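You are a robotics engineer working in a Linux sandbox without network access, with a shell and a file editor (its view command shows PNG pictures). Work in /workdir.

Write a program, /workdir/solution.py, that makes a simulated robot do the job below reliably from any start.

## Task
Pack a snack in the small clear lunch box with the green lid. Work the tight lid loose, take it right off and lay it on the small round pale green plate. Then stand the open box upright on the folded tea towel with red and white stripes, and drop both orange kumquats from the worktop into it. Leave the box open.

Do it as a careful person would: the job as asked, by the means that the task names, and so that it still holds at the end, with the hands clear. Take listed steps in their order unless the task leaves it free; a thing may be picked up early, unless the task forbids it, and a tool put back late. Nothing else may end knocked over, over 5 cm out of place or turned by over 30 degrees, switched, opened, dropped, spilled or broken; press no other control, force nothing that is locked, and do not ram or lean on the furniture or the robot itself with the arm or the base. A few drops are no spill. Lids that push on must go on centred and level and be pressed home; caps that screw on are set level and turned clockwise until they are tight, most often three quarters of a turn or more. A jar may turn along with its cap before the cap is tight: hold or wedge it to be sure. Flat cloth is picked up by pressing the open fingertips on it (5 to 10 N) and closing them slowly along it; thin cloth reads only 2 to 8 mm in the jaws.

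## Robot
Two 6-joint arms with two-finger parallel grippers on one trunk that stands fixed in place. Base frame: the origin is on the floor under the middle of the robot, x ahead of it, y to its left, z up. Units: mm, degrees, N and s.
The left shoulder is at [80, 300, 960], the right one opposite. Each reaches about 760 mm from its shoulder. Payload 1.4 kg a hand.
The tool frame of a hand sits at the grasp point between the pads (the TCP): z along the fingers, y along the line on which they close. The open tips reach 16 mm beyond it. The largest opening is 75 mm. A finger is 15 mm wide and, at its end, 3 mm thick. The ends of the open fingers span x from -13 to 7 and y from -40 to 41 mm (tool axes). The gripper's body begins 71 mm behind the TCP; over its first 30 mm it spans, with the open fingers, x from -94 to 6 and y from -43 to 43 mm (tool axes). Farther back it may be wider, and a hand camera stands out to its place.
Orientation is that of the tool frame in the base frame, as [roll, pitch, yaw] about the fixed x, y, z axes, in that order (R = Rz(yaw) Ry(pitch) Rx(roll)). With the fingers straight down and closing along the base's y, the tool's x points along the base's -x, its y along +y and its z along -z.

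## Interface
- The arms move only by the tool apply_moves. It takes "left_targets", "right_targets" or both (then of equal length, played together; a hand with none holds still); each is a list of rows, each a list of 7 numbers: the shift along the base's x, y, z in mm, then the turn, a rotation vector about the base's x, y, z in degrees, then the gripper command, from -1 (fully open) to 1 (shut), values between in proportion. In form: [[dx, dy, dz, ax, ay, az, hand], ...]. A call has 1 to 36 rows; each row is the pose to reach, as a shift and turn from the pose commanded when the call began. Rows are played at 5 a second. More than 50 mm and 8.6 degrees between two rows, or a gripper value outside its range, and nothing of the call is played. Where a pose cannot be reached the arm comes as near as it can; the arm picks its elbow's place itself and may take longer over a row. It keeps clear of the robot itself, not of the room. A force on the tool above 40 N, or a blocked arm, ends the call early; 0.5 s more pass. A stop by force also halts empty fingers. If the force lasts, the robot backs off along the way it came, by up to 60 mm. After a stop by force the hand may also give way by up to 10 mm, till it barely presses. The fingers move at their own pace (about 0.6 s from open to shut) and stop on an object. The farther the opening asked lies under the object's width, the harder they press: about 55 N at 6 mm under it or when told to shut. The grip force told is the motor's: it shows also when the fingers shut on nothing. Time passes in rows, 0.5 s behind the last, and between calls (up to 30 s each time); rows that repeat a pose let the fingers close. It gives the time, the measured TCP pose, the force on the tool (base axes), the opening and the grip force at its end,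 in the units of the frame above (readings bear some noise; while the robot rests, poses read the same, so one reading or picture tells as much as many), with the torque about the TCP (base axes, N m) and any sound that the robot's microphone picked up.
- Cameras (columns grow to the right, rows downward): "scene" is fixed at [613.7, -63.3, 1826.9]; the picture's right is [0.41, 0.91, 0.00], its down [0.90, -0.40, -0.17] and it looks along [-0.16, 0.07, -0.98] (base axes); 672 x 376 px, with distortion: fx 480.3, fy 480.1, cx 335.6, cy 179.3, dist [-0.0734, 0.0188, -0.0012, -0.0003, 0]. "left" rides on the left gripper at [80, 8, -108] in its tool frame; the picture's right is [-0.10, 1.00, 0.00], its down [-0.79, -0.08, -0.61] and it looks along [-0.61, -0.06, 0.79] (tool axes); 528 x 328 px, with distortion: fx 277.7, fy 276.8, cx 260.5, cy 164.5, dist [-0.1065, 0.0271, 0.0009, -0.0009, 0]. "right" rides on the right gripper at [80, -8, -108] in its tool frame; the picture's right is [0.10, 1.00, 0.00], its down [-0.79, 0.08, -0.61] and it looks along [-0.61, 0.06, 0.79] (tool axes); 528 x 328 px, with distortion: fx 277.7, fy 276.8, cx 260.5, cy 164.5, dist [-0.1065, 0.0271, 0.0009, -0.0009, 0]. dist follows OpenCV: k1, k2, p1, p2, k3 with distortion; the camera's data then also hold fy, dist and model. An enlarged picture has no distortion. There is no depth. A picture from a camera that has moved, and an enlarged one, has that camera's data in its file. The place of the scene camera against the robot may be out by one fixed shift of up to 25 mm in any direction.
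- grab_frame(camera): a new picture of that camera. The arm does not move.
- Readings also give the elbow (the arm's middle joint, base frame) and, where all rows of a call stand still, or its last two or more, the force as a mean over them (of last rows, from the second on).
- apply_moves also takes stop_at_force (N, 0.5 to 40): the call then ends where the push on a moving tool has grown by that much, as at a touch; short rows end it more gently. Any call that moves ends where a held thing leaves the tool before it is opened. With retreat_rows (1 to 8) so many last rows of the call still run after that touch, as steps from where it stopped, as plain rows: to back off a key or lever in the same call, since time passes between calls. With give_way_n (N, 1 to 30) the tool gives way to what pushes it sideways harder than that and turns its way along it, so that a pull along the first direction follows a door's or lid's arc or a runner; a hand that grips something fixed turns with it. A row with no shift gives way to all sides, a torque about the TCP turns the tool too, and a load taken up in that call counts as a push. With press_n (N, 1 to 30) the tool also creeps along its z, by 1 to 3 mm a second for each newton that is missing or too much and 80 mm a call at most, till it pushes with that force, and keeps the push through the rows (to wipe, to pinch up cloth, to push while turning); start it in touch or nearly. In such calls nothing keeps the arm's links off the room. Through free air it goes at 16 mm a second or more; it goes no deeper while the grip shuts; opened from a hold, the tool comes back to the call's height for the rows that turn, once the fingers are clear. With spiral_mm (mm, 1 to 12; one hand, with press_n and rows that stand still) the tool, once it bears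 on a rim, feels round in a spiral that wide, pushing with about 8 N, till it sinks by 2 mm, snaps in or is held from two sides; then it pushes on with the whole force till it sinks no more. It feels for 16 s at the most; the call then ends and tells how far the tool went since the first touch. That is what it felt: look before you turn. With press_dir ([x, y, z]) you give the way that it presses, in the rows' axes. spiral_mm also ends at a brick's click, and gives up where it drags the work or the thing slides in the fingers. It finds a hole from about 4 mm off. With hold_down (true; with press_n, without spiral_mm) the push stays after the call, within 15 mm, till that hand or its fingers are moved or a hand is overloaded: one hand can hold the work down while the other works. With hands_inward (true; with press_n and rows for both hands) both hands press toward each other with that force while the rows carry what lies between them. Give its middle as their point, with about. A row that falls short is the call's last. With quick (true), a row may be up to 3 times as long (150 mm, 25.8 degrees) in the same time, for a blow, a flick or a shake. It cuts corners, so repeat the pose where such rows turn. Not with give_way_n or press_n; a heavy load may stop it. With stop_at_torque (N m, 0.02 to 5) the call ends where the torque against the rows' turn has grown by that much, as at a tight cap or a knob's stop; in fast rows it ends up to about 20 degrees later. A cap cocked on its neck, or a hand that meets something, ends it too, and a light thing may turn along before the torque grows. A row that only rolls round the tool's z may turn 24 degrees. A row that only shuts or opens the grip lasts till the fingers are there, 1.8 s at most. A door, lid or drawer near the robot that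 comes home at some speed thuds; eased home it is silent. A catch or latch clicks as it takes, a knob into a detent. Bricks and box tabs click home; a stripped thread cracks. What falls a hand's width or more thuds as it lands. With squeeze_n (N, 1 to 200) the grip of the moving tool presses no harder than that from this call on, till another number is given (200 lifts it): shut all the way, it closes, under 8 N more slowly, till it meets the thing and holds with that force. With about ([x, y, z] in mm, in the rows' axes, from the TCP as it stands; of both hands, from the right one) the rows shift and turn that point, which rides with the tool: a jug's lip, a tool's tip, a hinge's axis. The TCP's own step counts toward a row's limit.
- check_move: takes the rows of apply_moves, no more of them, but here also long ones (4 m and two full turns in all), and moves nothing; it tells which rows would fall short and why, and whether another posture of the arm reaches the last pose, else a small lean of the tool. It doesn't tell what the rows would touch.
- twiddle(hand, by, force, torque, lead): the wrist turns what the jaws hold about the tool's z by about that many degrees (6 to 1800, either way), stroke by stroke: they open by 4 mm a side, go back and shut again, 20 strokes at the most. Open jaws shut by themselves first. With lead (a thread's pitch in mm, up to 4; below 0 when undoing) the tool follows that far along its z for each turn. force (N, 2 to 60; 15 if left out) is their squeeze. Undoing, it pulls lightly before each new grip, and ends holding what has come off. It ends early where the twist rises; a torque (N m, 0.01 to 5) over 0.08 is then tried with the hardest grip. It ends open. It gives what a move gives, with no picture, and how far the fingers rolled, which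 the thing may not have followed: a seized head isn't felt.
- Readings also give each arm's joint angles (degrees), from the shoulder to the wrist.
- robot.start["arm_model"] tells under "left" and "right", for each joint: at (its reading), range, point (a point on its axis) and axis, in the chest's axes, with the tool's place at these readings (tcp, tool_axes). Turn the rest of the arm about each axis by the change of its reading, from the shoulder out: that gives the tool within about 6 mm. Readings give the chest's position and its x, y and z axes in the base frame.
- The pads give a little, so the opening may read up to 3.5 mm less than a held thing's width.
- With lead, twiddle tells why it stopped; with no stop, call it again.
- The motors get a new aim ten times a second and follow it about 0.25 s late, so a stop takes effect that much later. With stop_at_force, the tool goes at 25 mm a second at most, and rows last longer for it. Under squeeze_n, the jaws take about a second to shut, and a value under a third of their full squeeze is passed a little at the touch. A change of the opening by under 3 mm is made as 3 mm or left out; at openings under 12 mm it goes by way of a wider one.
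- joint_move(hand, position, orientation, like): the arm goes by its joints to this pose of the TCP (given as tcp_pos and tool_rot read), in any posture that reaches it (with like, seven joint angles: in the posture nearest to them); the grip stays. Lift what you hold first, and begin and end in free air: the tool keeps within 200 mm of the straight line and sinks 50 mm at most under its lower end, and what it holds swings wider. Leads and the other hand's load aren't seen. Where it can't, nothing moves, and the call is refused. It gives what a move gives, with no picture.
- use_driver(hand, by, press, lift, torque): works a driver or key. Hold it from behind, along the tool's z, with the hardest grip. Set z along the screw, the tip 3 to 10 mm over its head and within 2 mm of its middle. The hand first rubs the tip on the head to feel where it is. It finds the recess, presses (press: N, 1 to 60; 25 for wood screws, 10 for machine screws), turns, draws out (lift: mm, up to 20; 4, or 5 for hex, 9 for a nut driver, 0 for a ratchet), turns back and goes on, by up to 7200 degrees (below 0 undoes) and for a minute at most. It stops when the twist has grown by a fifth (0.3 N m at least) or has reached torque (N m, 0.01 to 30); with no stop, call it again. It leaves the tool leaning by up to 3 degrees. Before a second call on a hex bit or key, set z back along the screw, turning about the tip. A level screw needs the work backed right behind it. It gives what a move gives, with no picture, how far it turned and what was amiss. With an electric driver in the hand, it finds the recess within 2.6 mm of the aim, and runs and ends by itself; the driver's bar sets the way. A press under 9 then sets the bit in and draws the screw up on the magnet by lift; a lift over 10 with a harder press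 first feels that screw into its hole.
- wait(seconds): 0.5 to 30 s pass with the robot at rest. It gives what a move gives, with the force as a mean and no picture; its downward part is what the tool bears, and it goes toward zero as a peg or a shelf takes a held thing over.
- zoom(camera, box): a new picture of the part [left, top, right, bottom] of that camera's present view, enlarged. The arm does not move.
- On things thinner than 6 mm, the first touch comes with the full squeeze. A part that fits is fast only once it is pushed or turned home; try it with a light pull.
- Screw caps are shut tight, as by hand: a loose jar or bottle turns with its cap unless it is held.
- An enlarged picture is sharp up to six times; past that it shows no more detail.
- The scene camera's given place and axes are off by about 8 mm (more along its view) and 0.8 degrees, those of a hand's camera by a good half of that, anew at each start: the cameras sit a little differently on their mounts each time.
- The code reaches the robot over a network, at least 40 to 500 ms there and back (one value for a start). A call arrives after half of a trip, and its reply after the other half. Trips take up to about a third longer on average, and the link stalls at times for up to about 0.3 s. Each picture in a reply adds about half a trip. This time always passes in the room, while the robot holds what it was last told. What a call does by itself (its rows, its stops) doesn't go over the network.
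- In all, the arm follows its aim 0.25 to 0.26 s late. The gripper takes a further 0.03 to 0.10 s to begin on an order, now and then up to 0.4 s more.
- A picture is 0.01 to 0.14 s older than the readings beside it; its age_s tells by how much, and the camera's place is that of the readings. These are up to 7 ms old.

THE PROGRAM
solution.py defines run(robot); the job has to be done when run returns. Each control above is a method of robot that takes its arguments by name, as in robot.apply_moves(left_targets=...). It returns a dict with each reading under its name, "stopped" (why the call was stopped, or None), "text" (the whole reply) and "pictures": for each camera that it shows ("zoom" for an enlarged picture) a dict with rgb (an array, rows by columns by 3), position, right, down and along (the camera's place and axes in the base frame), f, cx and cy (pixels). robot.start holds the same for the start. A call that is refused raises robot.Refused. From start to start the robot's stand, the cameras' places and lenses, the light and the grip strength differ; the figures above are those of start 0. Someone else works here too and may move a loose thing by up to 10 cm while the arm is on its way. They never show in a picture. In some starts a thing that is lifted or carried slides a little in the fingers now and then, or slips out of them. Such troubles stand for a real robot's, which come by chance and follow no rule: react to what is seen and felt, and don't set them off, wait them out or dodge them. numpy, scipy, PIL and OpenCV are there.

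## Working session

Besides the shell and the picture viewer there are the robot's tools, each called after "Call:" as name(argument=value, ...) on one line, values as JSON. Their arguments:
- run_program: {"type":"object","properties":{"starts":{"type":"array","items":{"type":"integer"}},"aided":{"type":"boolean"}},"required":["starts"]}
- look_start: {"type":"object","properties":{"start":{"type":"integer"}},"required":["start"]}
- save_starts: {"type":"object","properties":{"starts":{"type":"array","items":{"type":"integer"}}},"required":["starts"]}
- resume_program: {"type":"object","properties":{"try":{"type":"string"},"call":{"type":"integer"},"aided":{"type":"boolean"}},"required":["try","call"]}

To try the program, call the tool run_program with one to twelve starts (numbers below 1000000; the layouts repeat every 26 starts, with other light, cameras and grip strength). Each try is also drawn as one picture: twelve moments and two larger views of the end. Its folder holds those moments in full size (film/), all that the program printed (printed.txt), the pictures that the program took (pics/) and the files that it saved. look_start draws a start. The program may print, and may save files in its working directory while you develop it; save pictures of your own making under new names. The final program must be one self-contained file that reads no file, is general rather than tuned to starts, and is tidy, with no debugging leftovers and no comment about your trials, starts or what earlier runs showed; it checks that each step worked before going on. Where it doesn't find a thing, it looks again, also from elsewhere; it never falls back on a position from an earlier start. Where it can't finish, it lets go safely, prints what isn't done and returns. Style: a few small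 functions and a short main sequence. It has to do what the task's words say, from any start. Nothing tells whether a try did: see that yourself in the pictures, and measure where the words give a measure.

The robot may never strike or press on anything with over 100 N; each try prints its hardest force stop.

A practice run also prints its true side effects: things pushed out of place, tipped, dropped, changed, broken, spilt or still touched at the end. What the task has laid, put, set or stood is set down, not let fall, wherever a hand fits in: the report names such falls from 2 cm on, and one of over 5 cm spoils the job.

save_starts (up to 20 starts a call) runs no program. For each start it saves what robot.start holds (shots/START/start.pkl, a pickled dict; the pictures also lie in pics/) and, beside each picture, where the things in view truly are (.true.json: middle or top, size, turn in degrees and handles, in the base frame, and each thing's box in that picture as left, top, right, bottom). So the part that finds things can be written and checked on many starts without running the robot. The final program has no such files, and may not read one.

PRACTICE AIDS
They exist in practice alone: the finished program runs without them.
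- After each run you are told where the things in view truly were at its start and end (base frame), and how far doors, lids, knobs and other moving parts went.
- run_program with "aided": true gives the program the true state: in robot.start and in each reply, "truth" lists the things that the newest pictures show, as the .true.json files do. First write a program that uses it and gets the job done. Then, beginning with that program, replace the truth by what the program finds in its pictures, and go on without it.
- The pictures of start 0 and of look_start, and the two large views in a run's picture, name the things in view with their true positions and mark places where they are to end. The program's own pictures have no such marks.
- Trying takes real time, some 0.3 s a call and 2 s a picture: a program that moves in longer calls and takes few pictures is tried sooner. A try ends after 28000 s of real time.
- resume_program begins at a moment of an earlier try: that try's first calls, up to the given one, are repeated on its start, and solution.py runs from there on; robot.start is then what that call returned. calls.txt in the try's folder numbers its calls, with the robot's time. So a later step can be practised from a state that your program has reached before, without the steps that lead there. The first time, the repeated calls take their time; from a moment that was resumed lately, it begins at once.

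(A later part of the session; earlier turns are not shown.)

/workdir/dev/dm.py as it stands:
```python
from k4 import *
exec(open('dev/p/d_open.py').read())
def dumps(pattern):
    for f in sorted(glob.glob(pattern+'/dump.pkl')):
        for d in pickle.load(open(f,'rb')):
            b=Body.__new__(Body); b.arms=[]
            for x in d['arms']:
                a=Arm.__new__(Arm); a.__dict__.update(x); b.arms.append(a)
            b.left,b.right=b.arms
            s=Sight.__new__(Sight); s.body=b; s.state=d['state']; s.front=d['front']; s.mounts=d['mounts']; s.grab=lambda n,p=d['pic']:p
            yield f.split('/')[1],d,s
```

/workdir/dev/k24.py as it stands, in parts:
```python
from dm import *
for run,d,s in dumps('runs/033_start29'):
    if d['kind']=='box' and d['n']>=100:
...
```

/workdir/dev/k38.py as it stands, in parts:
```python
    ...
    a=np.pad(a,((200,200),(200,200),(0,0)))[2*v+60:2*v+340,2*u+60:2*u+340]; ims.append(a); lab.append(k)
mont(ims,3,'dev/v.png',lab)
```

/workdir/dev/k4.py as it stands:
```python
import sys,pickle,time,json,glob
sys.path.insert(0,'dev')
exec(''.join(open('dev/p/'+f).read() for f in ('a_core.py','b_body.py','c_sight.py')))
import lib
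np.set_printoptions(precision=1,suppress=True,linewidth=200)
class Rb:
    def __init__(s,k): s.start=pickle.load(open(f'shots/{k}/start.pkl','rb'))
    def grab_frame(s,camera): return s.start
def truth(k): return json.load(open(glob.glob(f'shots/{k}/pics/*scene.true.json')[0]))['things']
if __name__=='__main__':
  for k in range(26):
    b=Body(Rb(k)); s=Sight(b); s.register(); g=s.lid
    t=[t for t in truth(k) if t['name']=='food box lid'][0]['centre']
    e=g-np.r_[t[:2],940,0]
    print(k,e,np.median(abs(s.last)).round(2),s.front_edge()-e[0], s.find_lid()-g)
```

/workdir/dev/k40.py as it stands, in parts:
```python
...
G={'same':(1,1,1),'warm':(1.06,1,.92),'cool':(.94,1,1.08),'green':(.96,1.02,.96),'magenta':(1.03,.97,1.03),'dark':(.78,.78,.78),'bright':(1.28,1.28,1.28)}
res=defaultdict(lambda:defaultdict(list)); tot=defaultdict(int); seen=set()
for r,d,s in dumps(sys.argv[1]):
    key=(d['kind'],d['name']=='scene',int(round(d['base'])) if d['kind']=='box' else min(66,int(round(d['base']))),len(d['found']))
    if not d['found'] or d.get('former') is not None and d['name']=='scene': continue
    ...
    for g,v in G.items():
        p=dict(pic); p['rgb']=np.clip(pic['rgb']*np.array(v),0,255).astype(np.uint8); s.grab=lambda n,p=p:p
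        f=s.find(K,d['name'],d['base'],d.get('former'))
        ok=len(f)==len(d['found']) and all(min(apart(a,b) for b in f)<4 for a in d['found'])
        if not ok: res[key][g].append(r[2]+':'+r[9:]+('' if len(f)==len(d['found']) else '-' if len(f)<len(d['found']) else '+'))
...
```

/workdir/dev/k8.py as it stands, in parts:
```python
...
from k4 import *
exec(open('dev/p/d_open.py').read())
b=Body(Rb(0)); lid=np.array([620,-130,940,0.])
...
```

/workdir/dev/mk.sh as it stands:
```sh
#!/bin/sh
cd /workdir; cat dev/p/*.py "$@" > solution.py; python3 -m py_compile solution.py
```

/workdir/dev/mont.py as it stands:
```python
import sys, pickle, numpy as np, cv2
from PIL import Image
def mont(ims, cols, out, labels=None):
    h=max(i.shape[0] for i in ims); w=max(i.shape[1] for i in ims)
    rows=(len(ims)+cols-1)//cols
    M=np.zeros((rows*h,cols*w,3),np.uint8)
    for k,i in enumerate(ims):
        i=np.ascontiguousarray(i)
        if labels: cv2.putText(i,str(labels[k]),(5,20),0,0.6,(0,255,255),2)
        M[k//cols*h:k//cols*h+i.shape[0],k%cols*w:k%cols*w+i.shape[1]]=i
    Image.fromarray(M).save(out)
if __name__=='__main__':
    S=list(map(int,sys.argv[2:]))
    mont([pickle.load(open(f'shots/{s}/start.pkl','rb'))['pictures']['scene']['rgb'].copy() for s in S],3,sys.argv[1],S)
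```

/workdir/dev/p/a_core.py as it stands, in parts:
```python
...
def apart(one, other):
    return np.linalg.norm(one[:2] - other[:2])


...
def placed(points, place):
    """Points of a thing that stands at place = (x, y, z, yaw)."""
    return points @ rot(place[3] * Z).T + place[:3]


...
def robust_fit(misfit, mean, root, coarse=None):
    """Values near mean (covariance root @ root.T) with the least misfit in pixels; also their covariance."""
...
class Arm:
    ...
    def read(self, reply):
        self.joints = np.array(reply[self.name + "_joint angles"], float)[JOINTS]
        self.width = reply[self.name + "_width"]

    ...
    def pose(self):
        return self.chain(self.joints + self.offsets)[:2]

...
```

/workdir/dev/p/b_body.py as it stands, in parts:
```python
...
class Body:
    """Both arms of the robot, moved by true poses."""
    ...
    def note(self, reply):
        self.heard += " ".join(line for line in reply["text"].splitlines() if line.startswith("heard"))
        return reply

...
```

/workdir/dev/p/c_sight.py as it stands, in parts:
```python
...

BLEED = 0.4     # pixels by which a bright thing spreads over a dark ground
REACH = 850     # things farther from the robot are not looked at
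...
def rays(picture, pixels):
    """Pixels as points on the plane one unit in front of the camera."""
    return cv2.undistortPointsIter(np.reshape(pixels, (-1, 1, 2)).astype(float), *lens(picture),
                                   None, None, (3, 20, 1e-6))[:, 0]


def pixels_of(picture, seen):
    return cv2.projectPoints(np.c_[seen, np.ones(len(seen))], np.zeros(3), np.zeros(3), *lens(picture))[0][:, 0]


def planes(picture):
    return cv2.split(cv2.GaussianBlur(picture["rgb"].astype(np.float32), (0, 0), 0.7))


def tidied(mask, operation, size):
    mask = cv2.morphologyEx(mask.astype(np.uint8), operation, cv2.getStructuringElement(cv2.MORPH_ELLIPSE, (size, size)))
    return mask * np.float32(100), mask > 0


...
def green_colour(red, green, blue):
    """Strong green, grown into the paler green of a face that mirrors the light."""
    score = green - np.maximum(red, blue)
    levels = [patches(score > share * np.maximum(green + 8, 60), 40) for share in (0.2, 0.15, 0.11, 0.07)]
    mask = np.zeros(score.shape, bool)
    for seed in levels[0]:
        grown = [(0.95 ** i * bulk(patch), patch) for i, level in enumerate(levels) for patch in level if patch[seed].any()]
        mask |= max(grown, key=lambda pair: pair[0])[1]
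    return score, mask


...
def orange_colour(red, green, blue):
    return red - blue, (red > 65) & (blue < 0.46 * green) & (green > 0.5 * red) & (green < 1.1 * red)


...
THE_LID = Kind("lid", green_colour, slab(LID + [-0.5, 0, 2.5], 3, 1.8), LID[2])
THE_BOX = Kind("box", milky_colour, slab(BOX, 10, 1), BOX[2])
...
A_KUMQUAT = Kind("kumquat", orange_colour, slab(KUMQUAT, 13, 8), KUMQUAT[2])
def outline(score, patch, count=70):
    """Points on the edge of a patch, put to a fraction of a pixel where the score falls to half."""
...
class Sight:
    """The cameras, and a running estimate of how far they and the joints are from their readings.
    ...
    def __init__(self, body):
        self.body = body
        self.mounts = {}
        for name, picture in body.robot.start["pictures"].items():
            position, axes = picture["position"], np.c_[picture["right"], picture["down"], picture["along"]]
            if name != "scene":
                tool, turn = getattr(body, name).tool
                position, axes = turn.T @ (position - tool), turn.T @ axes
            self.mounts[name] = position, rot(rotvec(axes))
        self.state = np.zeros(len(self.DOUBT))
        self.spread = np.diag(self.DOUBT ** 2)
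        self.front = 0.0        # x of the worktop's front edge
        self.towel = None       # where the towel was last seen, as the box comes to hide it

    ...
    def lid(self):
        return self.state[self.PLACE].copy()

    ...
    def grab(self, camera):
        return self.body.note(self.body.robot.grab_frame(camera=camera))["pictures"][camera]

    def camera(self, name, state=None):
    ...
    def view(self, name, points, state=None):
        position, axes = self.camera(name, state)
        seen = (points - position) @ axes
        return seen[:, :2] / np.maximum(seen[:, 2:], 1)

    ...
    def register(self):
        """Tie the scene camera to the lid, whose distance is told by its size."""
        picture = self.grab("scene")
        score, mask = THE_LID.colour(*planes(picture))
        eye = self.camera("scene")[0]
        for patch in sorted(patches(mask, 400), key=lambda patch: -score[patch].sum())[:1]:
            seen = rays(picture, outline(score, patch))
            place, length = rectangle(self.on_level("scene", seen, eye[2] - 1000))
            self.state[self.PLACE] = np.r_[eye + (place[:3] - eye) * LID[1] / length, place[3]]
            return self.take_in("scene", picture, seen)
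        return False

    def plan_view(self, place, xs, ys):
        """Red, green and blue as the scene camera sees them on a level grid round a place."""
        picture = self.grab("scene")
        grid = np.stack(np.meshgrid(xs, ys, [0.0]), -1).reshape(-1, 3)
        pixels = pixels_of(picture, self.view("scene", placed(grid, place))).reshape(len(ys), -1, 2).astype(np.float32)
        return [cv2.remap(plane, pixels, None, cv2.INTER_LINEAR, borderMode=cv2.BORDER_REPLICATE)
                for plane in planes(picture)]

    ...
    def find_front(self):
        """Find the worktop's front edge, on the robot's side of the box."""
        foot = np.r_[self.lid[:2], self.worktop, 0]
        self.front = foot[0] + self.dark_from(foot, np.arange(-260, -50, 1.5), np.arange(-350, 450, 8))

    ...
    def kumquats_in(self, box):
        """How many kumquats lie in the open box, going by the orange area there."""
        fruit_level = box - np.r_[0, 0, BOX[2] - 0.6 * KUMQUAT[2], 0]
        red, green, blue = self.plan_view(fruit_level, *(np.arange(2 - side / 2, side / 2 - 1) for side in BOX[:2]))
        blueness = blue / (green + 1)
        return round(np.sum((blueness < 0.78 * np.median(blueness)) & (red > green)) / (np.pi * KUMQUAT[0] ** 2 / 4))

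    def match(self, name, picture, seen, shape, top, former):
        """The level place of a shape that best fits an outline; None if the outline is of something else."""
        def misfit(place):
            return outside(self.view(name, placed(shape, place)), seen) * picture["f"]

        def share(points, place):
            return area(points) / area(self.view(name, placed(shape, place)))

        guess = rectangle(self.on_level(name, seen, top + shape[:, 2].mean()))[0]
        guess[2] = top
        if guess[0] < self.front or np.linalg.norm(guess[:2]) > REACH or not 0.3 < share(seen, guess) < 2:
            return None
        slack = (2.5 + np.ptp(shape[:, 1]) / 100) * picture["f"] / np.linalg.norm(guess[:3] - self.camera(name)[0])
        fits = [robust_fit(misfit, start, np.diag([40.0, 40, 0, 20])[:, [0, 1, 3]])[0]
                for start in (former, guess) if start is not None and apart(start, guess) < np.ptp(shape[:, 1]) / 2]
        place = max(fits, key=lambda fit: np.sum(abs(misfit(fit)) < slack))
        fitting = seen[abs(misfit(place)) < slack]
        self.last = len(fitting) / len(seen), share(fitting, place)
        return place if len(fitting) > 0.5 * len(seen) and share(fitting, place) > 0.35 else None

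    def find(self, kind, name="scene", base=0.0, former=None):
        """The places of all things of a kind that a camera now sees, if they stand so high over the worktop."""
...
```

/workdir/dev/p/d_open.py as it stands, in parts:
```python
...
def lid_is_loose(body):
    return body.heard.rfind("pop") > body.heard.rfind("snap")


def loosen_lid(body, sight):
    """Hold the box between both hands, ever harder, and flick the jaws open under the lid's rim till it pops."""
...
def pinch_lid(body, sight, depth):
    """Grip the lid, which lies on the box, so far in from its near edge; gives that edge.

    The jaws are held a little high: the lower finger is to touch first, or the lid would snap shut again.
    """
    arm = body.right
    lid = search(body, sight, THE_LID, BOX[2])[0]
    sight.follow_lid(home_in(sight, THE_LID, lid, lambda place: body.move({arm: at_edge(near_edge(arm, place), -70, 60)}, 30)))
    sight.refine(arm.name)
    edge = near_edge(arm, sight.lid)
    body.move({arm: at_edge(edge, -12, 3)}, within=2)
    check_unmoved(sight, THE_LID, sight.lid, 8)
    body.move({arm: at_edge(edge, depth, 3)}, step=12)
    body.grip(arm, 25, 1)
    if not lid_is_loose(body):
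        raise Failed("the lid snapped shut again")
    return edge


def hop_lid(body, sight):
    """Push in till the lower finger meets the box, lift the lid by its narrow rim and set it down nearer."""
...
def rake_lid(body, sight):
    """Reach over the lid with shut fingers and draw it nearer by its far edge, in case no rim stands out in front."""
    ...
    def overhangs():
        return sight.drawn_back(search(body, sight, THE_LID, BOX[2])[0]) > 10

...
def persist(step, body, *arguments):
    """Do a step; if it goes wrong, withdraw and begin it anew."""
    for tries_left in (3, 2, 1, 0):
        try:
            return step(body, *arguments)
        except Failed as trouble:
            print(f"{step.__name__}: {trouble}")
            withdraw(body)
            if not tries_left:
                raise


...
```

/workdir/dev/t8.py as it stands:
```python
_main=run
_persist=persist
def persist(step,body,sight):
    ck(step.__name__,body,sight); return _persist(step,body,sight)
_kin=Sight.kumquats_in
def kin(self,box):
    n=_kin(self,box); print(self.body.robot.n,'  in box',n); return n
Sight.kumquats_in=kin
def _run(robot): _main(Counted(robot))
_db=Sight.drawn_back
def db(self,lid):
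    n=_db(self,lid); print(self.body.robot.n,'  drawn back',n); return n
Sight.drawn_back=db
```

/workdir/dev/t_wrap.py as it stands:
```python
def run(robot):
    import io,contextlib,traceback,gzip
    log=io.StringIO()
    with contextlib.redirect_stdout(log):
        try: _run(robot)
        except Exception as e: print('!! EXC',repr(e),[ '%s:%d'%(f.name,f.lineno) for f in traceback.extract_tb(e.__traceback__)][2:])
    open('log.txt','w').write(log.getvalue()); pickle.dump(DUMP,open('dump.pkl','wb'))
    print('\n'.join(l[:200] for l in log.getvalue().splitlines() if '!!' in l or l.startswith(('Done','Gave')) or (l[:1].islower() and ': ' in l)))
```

```bash
cd /workdir; cat > dev/k41.py <<'E'
from k4 import *
import os
np.set_printoptions(precision=2)
ks=sorted(map(int,os.listdir('shots'))); C=[]
for k in ks:
    b=Body(Rb(k)); s=Sight(b); T=truth(k); s.register()
    t=[t for t in T if t['name']=='food box lid'][0]['centre']; o=np.array([0,t[1]+130])+s.lid[:2]-t[:2]
    def col(xy,h,r):
        return np.array([np.median(p) for p in s.plan_view(np.r_[o+xy,s.worktop+h,0],np.linspace(-r,r,9),np.linspace(-r,r,9))])
    C.append([col((620,-130),70,40),col((630,-285),10,8),col((530,-30),18,4),col((720,-130),0,15)])
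C=np.array(C); L=np.median(C[:,0],0); print('lid',L,C[:,0].min(0),C[:,0].max(0))
for nm,i in (('plate',1),('kum',2),('top',3)):
    for tag,X in (('raw',C[:,i]),('norm',C[:,i]*L/C[:,0])):
        q=lambda a:np.percentile(a,[0,3,50,97,100])
        print(nm,tag,'G',q(X[:,1]).round(),'G/R',q(X[:,1]/X[:,0]),'B/G',q(X[:,2]/X[:,1]))
E
python3 dev/k41.py; cat > dev/k42.py <<'E'
from dm import *
from mont import mont
ims=[];lab=[]
for run in ('042_start51','038_start38','042_start45','042_start53','034_start26','042_start50'):
  for r,d,s in dumps('runs/'+run):
    if d['kind']=='kumquat' and d['name']!='scene':
        pic=d['pic']; sc,m=orange_colour(*planes(pic))
        u,v=pixels_of(pic,s.view(d['name'],d['former'][None,:3]-13*Z))[0].astype(int)
        a=cv2.resize((255*(pic['rgb']/255)**.7).astype(np.uint8),None,fx=2,fy=2,interpolation=cv2.INTER_CUBIC); M=cv2.resize(m.astype(np.uint8),None,fx=2,fy=2,interpolation=cv2.INTER_NEAREST)
        cv2.drawContours(a,cv2.findContours(M,cv2.RETR_LIST,cv2.CHAIN_APPROX_NONE)[0],-1,(0,255,255),1)
        for f in s.find(A_KUMQUAT,d['name'],0,d['former']):
            cv2.polylines(a,[cv2.convexHull((pixels_of(pic,s.view(d['name'],placed(A_KUMQUAT.shape,f)))*2+.5).astype(np.int32))],True,(255,0,255),1)
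        ims.append(np.pad(a,((200,200),(200,200),(0,0)))[2*v+110:2*v+290,2*u+110:2*u+290]); lab.append(r[9:])
mont(ims,6,'dev/v.png',lab)
E
python3 dev/k42.py
```

```text
lid [ 66.54 116.2   53.95] [45.36 82.96 35.84] [ 90.23 157.15  76.76]
plate raw G [108. 115. 144. 177. 191.] G/R [0.9  0.94 0.99 1.05 1.08] B/G [0.6  0.6  0.63 0.68 0.71]
plate norm G [132. 134. 142. 151. 153.] G/R [0.95 0.97 0.99 1.03 1.04] B/G [0.59 0.6  0.64 0.69 0.7 ]
kum raw G [ 83.  98. 121. 159. 169.] G/R [0.7  0.74 0.8  0.87 0.91] B/G [0.27 0.29 0.32 0.36 0.36]
kum norm G [114. 115. 121. 139. 155.] G/R [0.71 0.74 0.8  0.89 0.94] B/G [0.29 0.29 0.32 0.35 0.36]
top raw G [19. 22. 32. 43. 47.] G/R [0.75 0.78 0.87 0.95 0.98] B/G [0.73 0.75 0.82 0.9  0.91]
top norm G [23. 25. 32. 38. 40.] G/R [0.77 0.8  0.88 0.94 0.96] B/G [0.73 0.77 0.83 0.88 0.9 ]
```

View /workdir/dev/v.png

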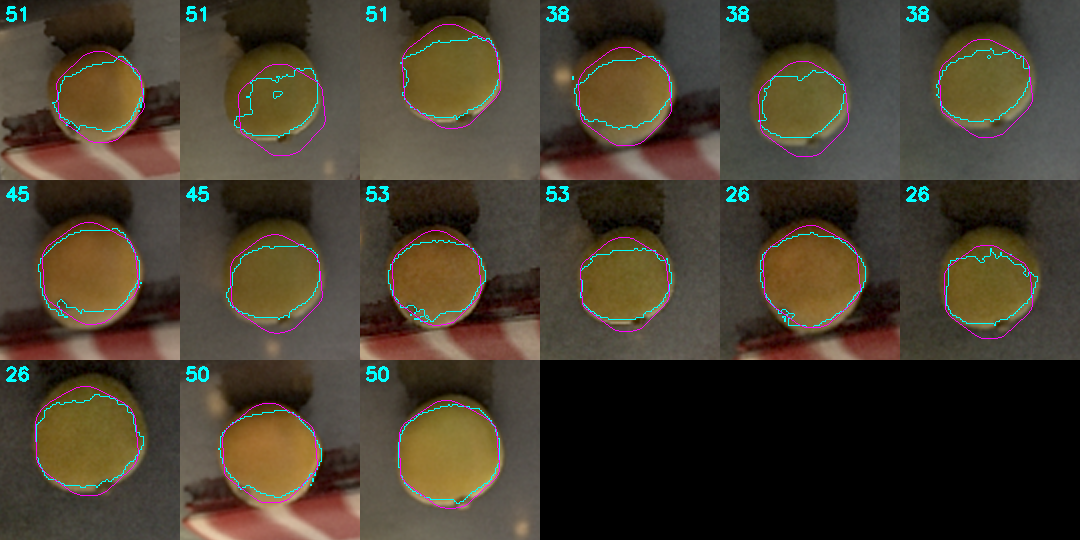

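```bash
cd /workdir; python3 - <<'E'
p='dev/p/c_sight.py'; s=open(p).read()
s=s.replace("0.95 ** i","0.9 ** i")
s=s.replace('''    return red - blue, (red > 65) & (blue < 0.46 * green) & (green > 0.5 * red) & (green < 1.1 * red)
''','''    orange = (blue < 0.46 * green) & (green > 0.5 * red) & (green < 1.1 * red)
    peak = cv2.dilate(red * orange, np.ones((61, 61)))
    return red - blue, orange & (peak > 55) & (red > 0.45 * peak)
''')
s=s.replace('''        return self.body.note(self.body.robot.grab_frame(camera=camera))["pictures"][camera]
''','''        picture = self.body.note(self.body.robot.grab_frame(camera=camera))["pictures"][camera]
        return dict(picture, rgb=picture["rgb"] * self.gains.get(camera, 1.0))
''')
s=s.replace("        self.front = 0.0 ","        self.gains = {}         # per camera, what evens out its brightness and colour cast\n        self.front = 0.0 ")
s=s.replace('''            seen = rays(picture, outline(score, patch))
            place, length''','''            self.gains["scene"] = np.clip(LID_COLOUR / np.median(picture["rgb"][patch], axis=0), 0.6, 1.7)
            seen = rays(picture, outline(score, patch))
            place, length''')
s=s.replace('''Tie the scene camera to the lid, whose distance is told by its size."""''','''Tie the scene camera to the lid: its size tells the distance, its colour the light."""''')
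s=s.replace("BLEED = 0.4 ","LID_COLOUR = np.array([66.0, 116.0, 54.0])\nBLEED = 0.4 ")
open(p,'w').write(s)
E
python3 - <<'E'
s=open('/workdir/dev/k40.py').read()
s=s.replace("    key=(d['kind']","""    if r not in GA:
        assert d['kind']=='lid' and d['name']=='scene'
        GA[r]=LID_COLOUR/np.array([np.median(p) for p in s.plan_view(s.lid,np.linspace(-40,40,9),np.linspace(-40,40,9))])
    key=(d['kind']""",1).replace("res=default","GA={}\nres=default").replace("pic['rgb']*np.array(v),0,255).astype(np.uint8)","pic['rgb']*(np.array(v)**(.5 if g in ('dark','bright') else .8)*GA[r] if key[1] else np.array(v)),0,999)")
s=s.replace("        ok=len(f)","        if g=='same' and not key[1] and len(f)==len(d['found']): d['found']=f\n        ok=len(f)")
open('/workdir/dev/k40.py','w').write(s)
E
python3 dev/k40.py 'runs/0[34][2348]_start*'; python3 dev/k37.py | grep -v "^[0-9]* [0-9.]* front [0-9]*$"; python3 dev/k42.py
```

```text
('box', True, 0, 1, 0) 38 {}
('box', True, 17, 1, 0) 38 {}
('box', True, 17, 1, 1) 30 {'warm': '3:27', 'cool': '3:27-', 'green': '3:27-', 'magenta': '3:29-', 'bright': '3:29-', 'dark': '8:42+'}
('box', True, 17, 1, 2) 38 {'same': '3:27- 3:28-', 'warm': '3:27- 3:28-', 'cool': '3:27- 3:28-', 'green': '3:27- 3:28-', 'magenta': '3:27- 3:28-', 'dark': '3:27- 3:28-', 'bright': '3:29-'}
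('kumquat', False, 0, 1, 0) 38 {'magenta': '2:4+', 'warm': '2:45+'}
('kumquat', False, 0, 2, 0) 38 {'warm': '2:8+', 'green': '2:53+'}
('kumquat', True, 0, 1, 0) 12 {'same': '4:26+ 2:56+', 'cool': '4:26+ 4:33+ 4:36+ 8:41+', 'green': '4:26+ 4:33+ 4:37+ 8:41+ 2:56+', 'magenta': '4:26+ 4:33+ 4:36+ 8:41+', 'dark': '4:26+ 2:56+', 'bright': '4:26+ 2:56+', 'warm': '4:33+'}
('kumquat', True, 0, 2, 0) 38 {}
('kumquat', True, 20, 1, 0) 1 {'warm': '2:14+', 'green': '2:14+'}
('kumquat', True, 20, 2, 0) 3 {}
('lid', False, 20, 1, 0) 2 {}
('lid', True, 20, 1, 0) 36 {'warm': '8:43-', 'magenta': '8:43-'}
('lid', True, 66, 1, 0) 41 {}
('plate', True, -1, 1, 0) 1 {}
('plate', True, 0, 1, 0) 40 {}
('plate', True, 1, 1, 0) 2 {}
('tea towel', True, 0, 1, 0) 38 {}
9 0.0 pla (2 -3) +0.68/0.97
18 0.0 front 484 | pla (0 -1) +0.74/0.89
19 100.0 kum (0 3)(-0 4) +1.00/0.87 +0.73/0.59
21 50.0 pla (-3 -2) +0.86/0.49
1006 0.0 pla (0 -1) +0.82/0.41
1010 50.0 front 484 | pla (-2 -2) +0.74/0.91 | kum (-1 2) +1.00/0.85 -0.58/0.31
1012 50.0 pla (0 -1) +1.00/0.47
1026 0.0 pla (-0 -2) +0.74/0.94
1032 0.0 front 488 | pla (-3 -2) +0.67/0.96 | kum (-1 2)(0 2) +0.72/0.55 +1.00/0.89
1040 0.0 pla (-3 -1) +1.00/0.45
1059 100.0 pla (1 -2) +1.00/0.58
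1066 0.0 front 488 | pla (-1 -1) +0.73/0.92
1075 0.0 front 488 | pla (-4 -2) +0.67/0.96
1077 50.0 pla (-1 -2) +1.00/0.39
[  2.9  -0.7   6.8 494.7] [10.  10.8 10.4  6.1] [-25.9 -26.4 -14.8 483. ] [ 35.7  25.4  28.8 502.5]
```

View /workdir/dev/v.png

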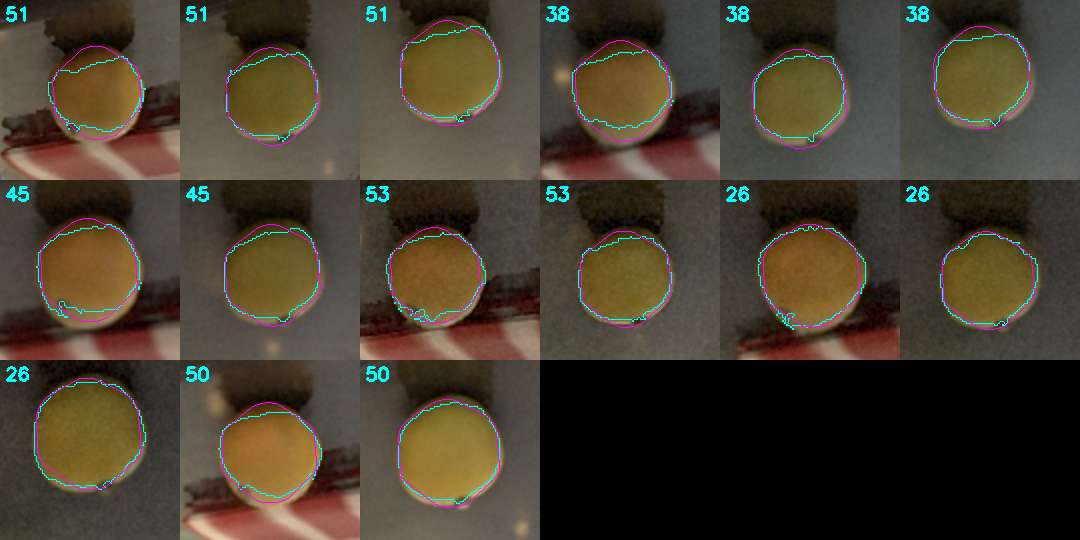

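```bash
cd /workdir; cat > dev/k43.py <<'E'
from dm import *
from mont import mont
ims=[];lab=[]
def show(s,kind,base,pt,z,name):
    pic=s.grab('scene'); sc,m=kind.colour(*planes(pic))
    u,v=pixels_of(pic,s.view('scene',np.array(pt)[None,:3]))[0].astype(int)
    a=cv2.resize(np.clip(pic['rgb'],0,255).astype(np.uint8),None,fx=z,fy=z,interpolation=cv2.INTER_CUBIC); M=cv2.resize(m.astype(np.uint8),None,fx=z,fy=z,interpolation=cv2.INTER_NEAREST)
    cv2.drawContours(a,cv2.findContours(M,cv2.RETR_LIST,cv2.CHAIN_APPROX_NONE)[0],-1,(0,255,255),1)
    for f in s.find(kind,base=base):
        cv2.polylines(a,[cv2.convexHull((pixels_of(pic,s.view('scene',placed(kind.shape,f)))*z+z/2).astype(np.int32))],True,(255,0,255),1)
    ims.append(np.pad(a,((200,200),(200,200),(0,0)))[z*v+80:z*v+320,z*u+80:z*u+320]); lab.append(name)
for k in (1010,19,1032):
    b=Body(Rb(k)); s=Sight(b); T=truth(k); s.register(); s.find_front()
    t=[t for t in T if t['name']=='food box lid'][0]['centre']; show(s,A_KUMQUAT,0,np.r_[np.array([530,10+t[1]+130])+s.lid[:2]-t[:2],s.worktop+13],4,k)
for run,kn,base in (('033_start27','box',17),('033_start28','box',17),('033_start29','box',17),('038_start42','box',17),('038_start43','lid',20)):
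    L=list(dumps('runs/'+run)); s=L[0][2]
    g=LID_COLOUR/np.array([np.median(p) for p in s.plan_view(s.lid,np.linspace(-40,40,9),np.linspace(-40,40,9))])
    r,d,s=[x for x in L if x[1]['kind']==kn and abs(x[1]['base']-base)<1 and x[1]['found']][-1]
    s.grab=lambda n,p=dict(d['pic'],rgb=d['pic']['rgb']*g):p
    show(s,THE_BOX if kn=='box' else THE_LID,base,d['found'][0],2,run[9:])
mont(ims,4,'dev/v.png',lab)
E
python3 dev/k43.py
```

```text
(no output)
```

View /workdir/dev/v.png

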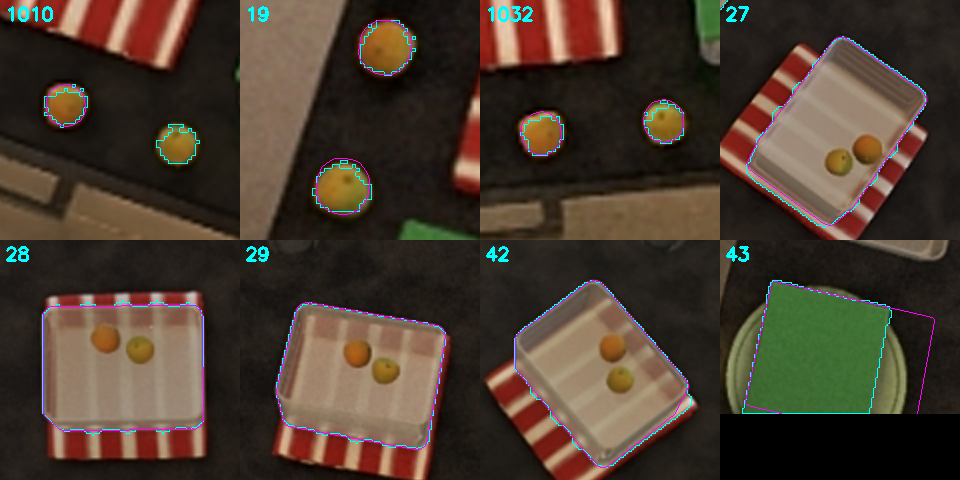

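```bash
cd /workdir; python3 - <<'E'
p='dev/p/c_sight.py'; s=open(p).read()
s=s.replace("orange = (blue < 0.46 * green)","orange = (blue < 0.51 * green)")
s=s.replace('''        fits = [robust_fit(misfit, start, np.diag([40.0, 40, 0, 20])[:, [0, 1, 3]])[0]
                for start in (former, guess) if start is not None and apart(start, guess) < np.ptp(shape[:, 1]) / 2]
''','''        fits = [robust_fit(misfit, start, np.diag([40.0, 40, 0, 20])[:, [0, 1, 3]])[0]
                for start in (former, guess, guess - [0, 0, 0, np.copysign(90, guess[3])])
                if start is not None and apart(start, guess) < np.ptp(shape[:, 1]) / 2]
''')
open(p,'w').write(s)
E
python3 dev/k40.py 'runs/0[34][48]_start*';python3 dev/k40.py 'runs/042_start*'; python3 dev/k37.py | grep "kum\|lid\|tea"
```

```text
('box', True, 0, 1, 0) 14 {}
('box', True, 17, 1, 0) 14 {}
('box', True, 17, 1, 1) 14 {'dark': '8:42+'}
('box', True, 17, 1, 2) 14 {}
('kumquat', False, 0, 1, 0) 14 {}
('kumquat', False, 0, 2, 0) 14 {}
('kumquat', True, 0, 1, 0) 7 {'same': '4:26+ 8:41+', 'warm': '4:26+ 4:33+ 8:41+', 'cool': '4:26+ 4:33+ 4:37+', 'green': '4:26+ 4:33+ 8:41+', 'magenta': '4:26+ 4:33+ 4:37+ 8:41+', 'dark': '4:26+ 8:41+', 'bright': '4:26+ 8:41+'}
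('kumquat', True, 0, 2, 0) 14 {}
('lid', True, 20, 1, 0) 14 {'same': '8:43', 'warm': '8:43', 'cool': '8:43', 'green': '8:43', 'magenta': '8:43', 'dark': '8:43', 'bright': '8:43'}
('lid', True, 66, 1, 0) 16 {}
('plate', True, 0, 1, 0) 15 {}
('tea towel', True, 0, 1, 0) 14 {}
('box', True, 0, 1, 0) 11 {}
('box', True, 17, 1, 0) 11 {}
('box', True, 17, 1, 1) 11 {}
('box', True, 17, 1, 2) 11 {}
('kumquat', False, 0, 1, 0) 11 {'same': '2:45+', 'warm': '2:45+ 2:51+', 'cool': '2:45', 'green': '2:45', 'magenta': '2:45', 'dark': '2:45+', 'bright': '2:45+'}
('kumquat', False, 0, 2, 0) 11 {}
('kumquat', True, 0, 1, 0) 3 {'same': '2:56+', 'cool': '2:56+', 'dark': '2:56+', 'bright': '2:56+'}
('kumquat', True, 0, 2, 0) 11 {'warm': '2:46+ 2:54+'}
('lid', False, 20, 1, 0) 2 {}
('lid', True, 20, 1, 0) 9 {}
('lid', True, 66, 1, 0) 11 {}
('plate', True, 0, 1, 0) 11 {}
('tea towel', True, 0, 1, 0) 11 {}
1010 50.0 front 484 | pla (-2 -2) +0.74/0.91 | kum (-1 2)(-4 2) +1.00/0.87 +0.73/0.56
1020 0.0 kum (-2 1)(-2 -0) +0.73/1.00 +1.00/0.87
1022 50.0 kum (31 -100)(-1 1)(-0 1) +0.64/0.38 +1.00/0.91 +1.00/1.02
1053 100.0 front 484 | kum (230 -361)(-3 -1)(-2 -2) +0.71/0.56 +1.00/0.79 +1.00/0.94
```

```bash
cd /workdir; python3 - <<'E'
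p='dev/p/c_sight.py'; s=open(p).read()
s=s.replace("peak = cv2.dilate(red * orange, np.ones((61, 61)))","core = tidied(orange & (blue < 0.42 * green), cv2.MORPH_ERODE, 3)[1]\n    peak = cv2.dilate(red * core, np.ones((41, 41)))")
open(p,'w').write(s)
E
cat > dev/k44.py <<'E'
from dm import *
# all kumquat finds in every scene picture of the runs and the shots, under casts: list false ones and misses
import os
G={'same':(1,1,1),'warm':(1.05,1,.93),'cool':(.95,1,1.07),'dark':(.85,.85,.85),'bright':(1.18,1.18,1.18)}
n=0
for k in sorted(map(int,os.listdir('shots'))):
    b=Body(Rb(k)); s=Sight(b); T=truth(k); s.register(); s.find_front(); g0=s.gains['scene']
    t=[t for t in T if t['name']=='food box lid'][0]['centre']; o=np.array([0,t[1]+130])+s.lid[:2]-t[:2]
    for g,v in G.items():
        s.gains['scene']=g0*v; f=[p[:2]-o for p in s.find(A_KUMQUAT)]
        good=[p for p in f if min(apart(p,np.array(x)) for x in ((530,-30),(529,50)))<7]
        if len(good)!=2 or len(f)!=2: print(k,g,len(good),[p for p in f if not any(p is q for q in good)])
for r,d,s in dumps('runs/0[34][2348]_start*'):
    if d['kind']=='kumquat' and d['name']!='scene' and d.get('former') is not None:
        pic=d['pic']; out=[]
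        for g,v in G.items():
            s.grab=lambda n,p=dict(pic,rgb=pic['rgb']*np.array(v)**1.3):p
            f=s.find(A_KUMQUAT,d['name'],0,d['former']); f=sorted([p[:2]-d['former'][:2] for p in f],key=np.linalg.norm)
            f=[p for p in f if np.linalg.norm(p)<130 and abs(abs(p[1])-80)+abs(p[0])>35]
            if len(f)!=1 or np.linalg.norm(f[0])>12: out.append((g,f))
        if out: print(r,d['n'],out)
E
python3 dev/k44.py
```

```text
1012 warm 2 [array([546.5,  19.3])]
1018 warm 2 [array([ 759.4, -383.7])]
1018 bright 2 [array([ 759.7, -386. ])]
1020 warm 1 []
```

```bash
cd /workdir; cat > dev/k45.py <<'E'
from dm import *
import k4
k4.round=lambda x:x
A=[];GA={}
for r,d,s in dumps('runs/0[34][2348]_start*'):
    if r not in GA: GA[r]=LID_COLOUR/np.array([np.median(p) for p in s.plan_view(s.lid,np.linspace(-40,40,9),np.linspace(-40,40,9))])
    if d['kind']=='box' and d['name']=='scene' and d['base']>10 and d['found']:
        s.grab=lambda n,p=dict(d['pic'],rgb=d['pic']['rgb']*GA[r]):p
        if max(a.pose()[0][0] for a in s.body.arms)<400: A.append(s.kumquats_in(d['found'][0]))
A=np.sort(A); print(len(A),[(round(float(x.min()),2),round(float(x.max()),2),len(x)) for x in (A[A<.5],A[(A>=.5)&(A<1.5)],A[A>=1.5])], A[(A>1.25)&(A<2)].round(2).tolist())
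E
python3 dev/k45.py
```

```text
138 [(0.0, 0.0, 70), (1.09, 1.37, 30), (1.53, 2.64, 38)] [1.26, 1.26, 1.26, 1.28, 1.28, 1.29, 1.3, 1.3, 1.31, 1.31, 1.34, 1.34, 1.36, 1.36, 1.37, 1.53, 1.64, 1.9]
```

```bash
cd /workdir; python3 - <<'E'
p='dev/p/d_open.py'; s=open(p).read()
s=s.replace('''    if not lid_is_loose(body):
        loosen_lid(body, sight)
    elif not overhangs():
        with suppress(Failed):
            rake_lid(body, sight)
''','''    if lid_is_loose(body) and not overhangs():
        with suppress(Failed):
            rake_lid(body, sight)
    if not lid_is_loose(body):
        loosen_lid(body, sight)
''')
s=s.replace("-70, 60)}, 30)))","-70, 60)}, 38)))")
s=s.replace("for tries_left in (3, 2, 1, 0):","for tries_left in reversed(range(5)):")
open(p,'w').write(s)
E
dev/mk.sh dev/t_dbg.py dev/t8.py dev/t_wrap.py
```

```text
(no output)
```

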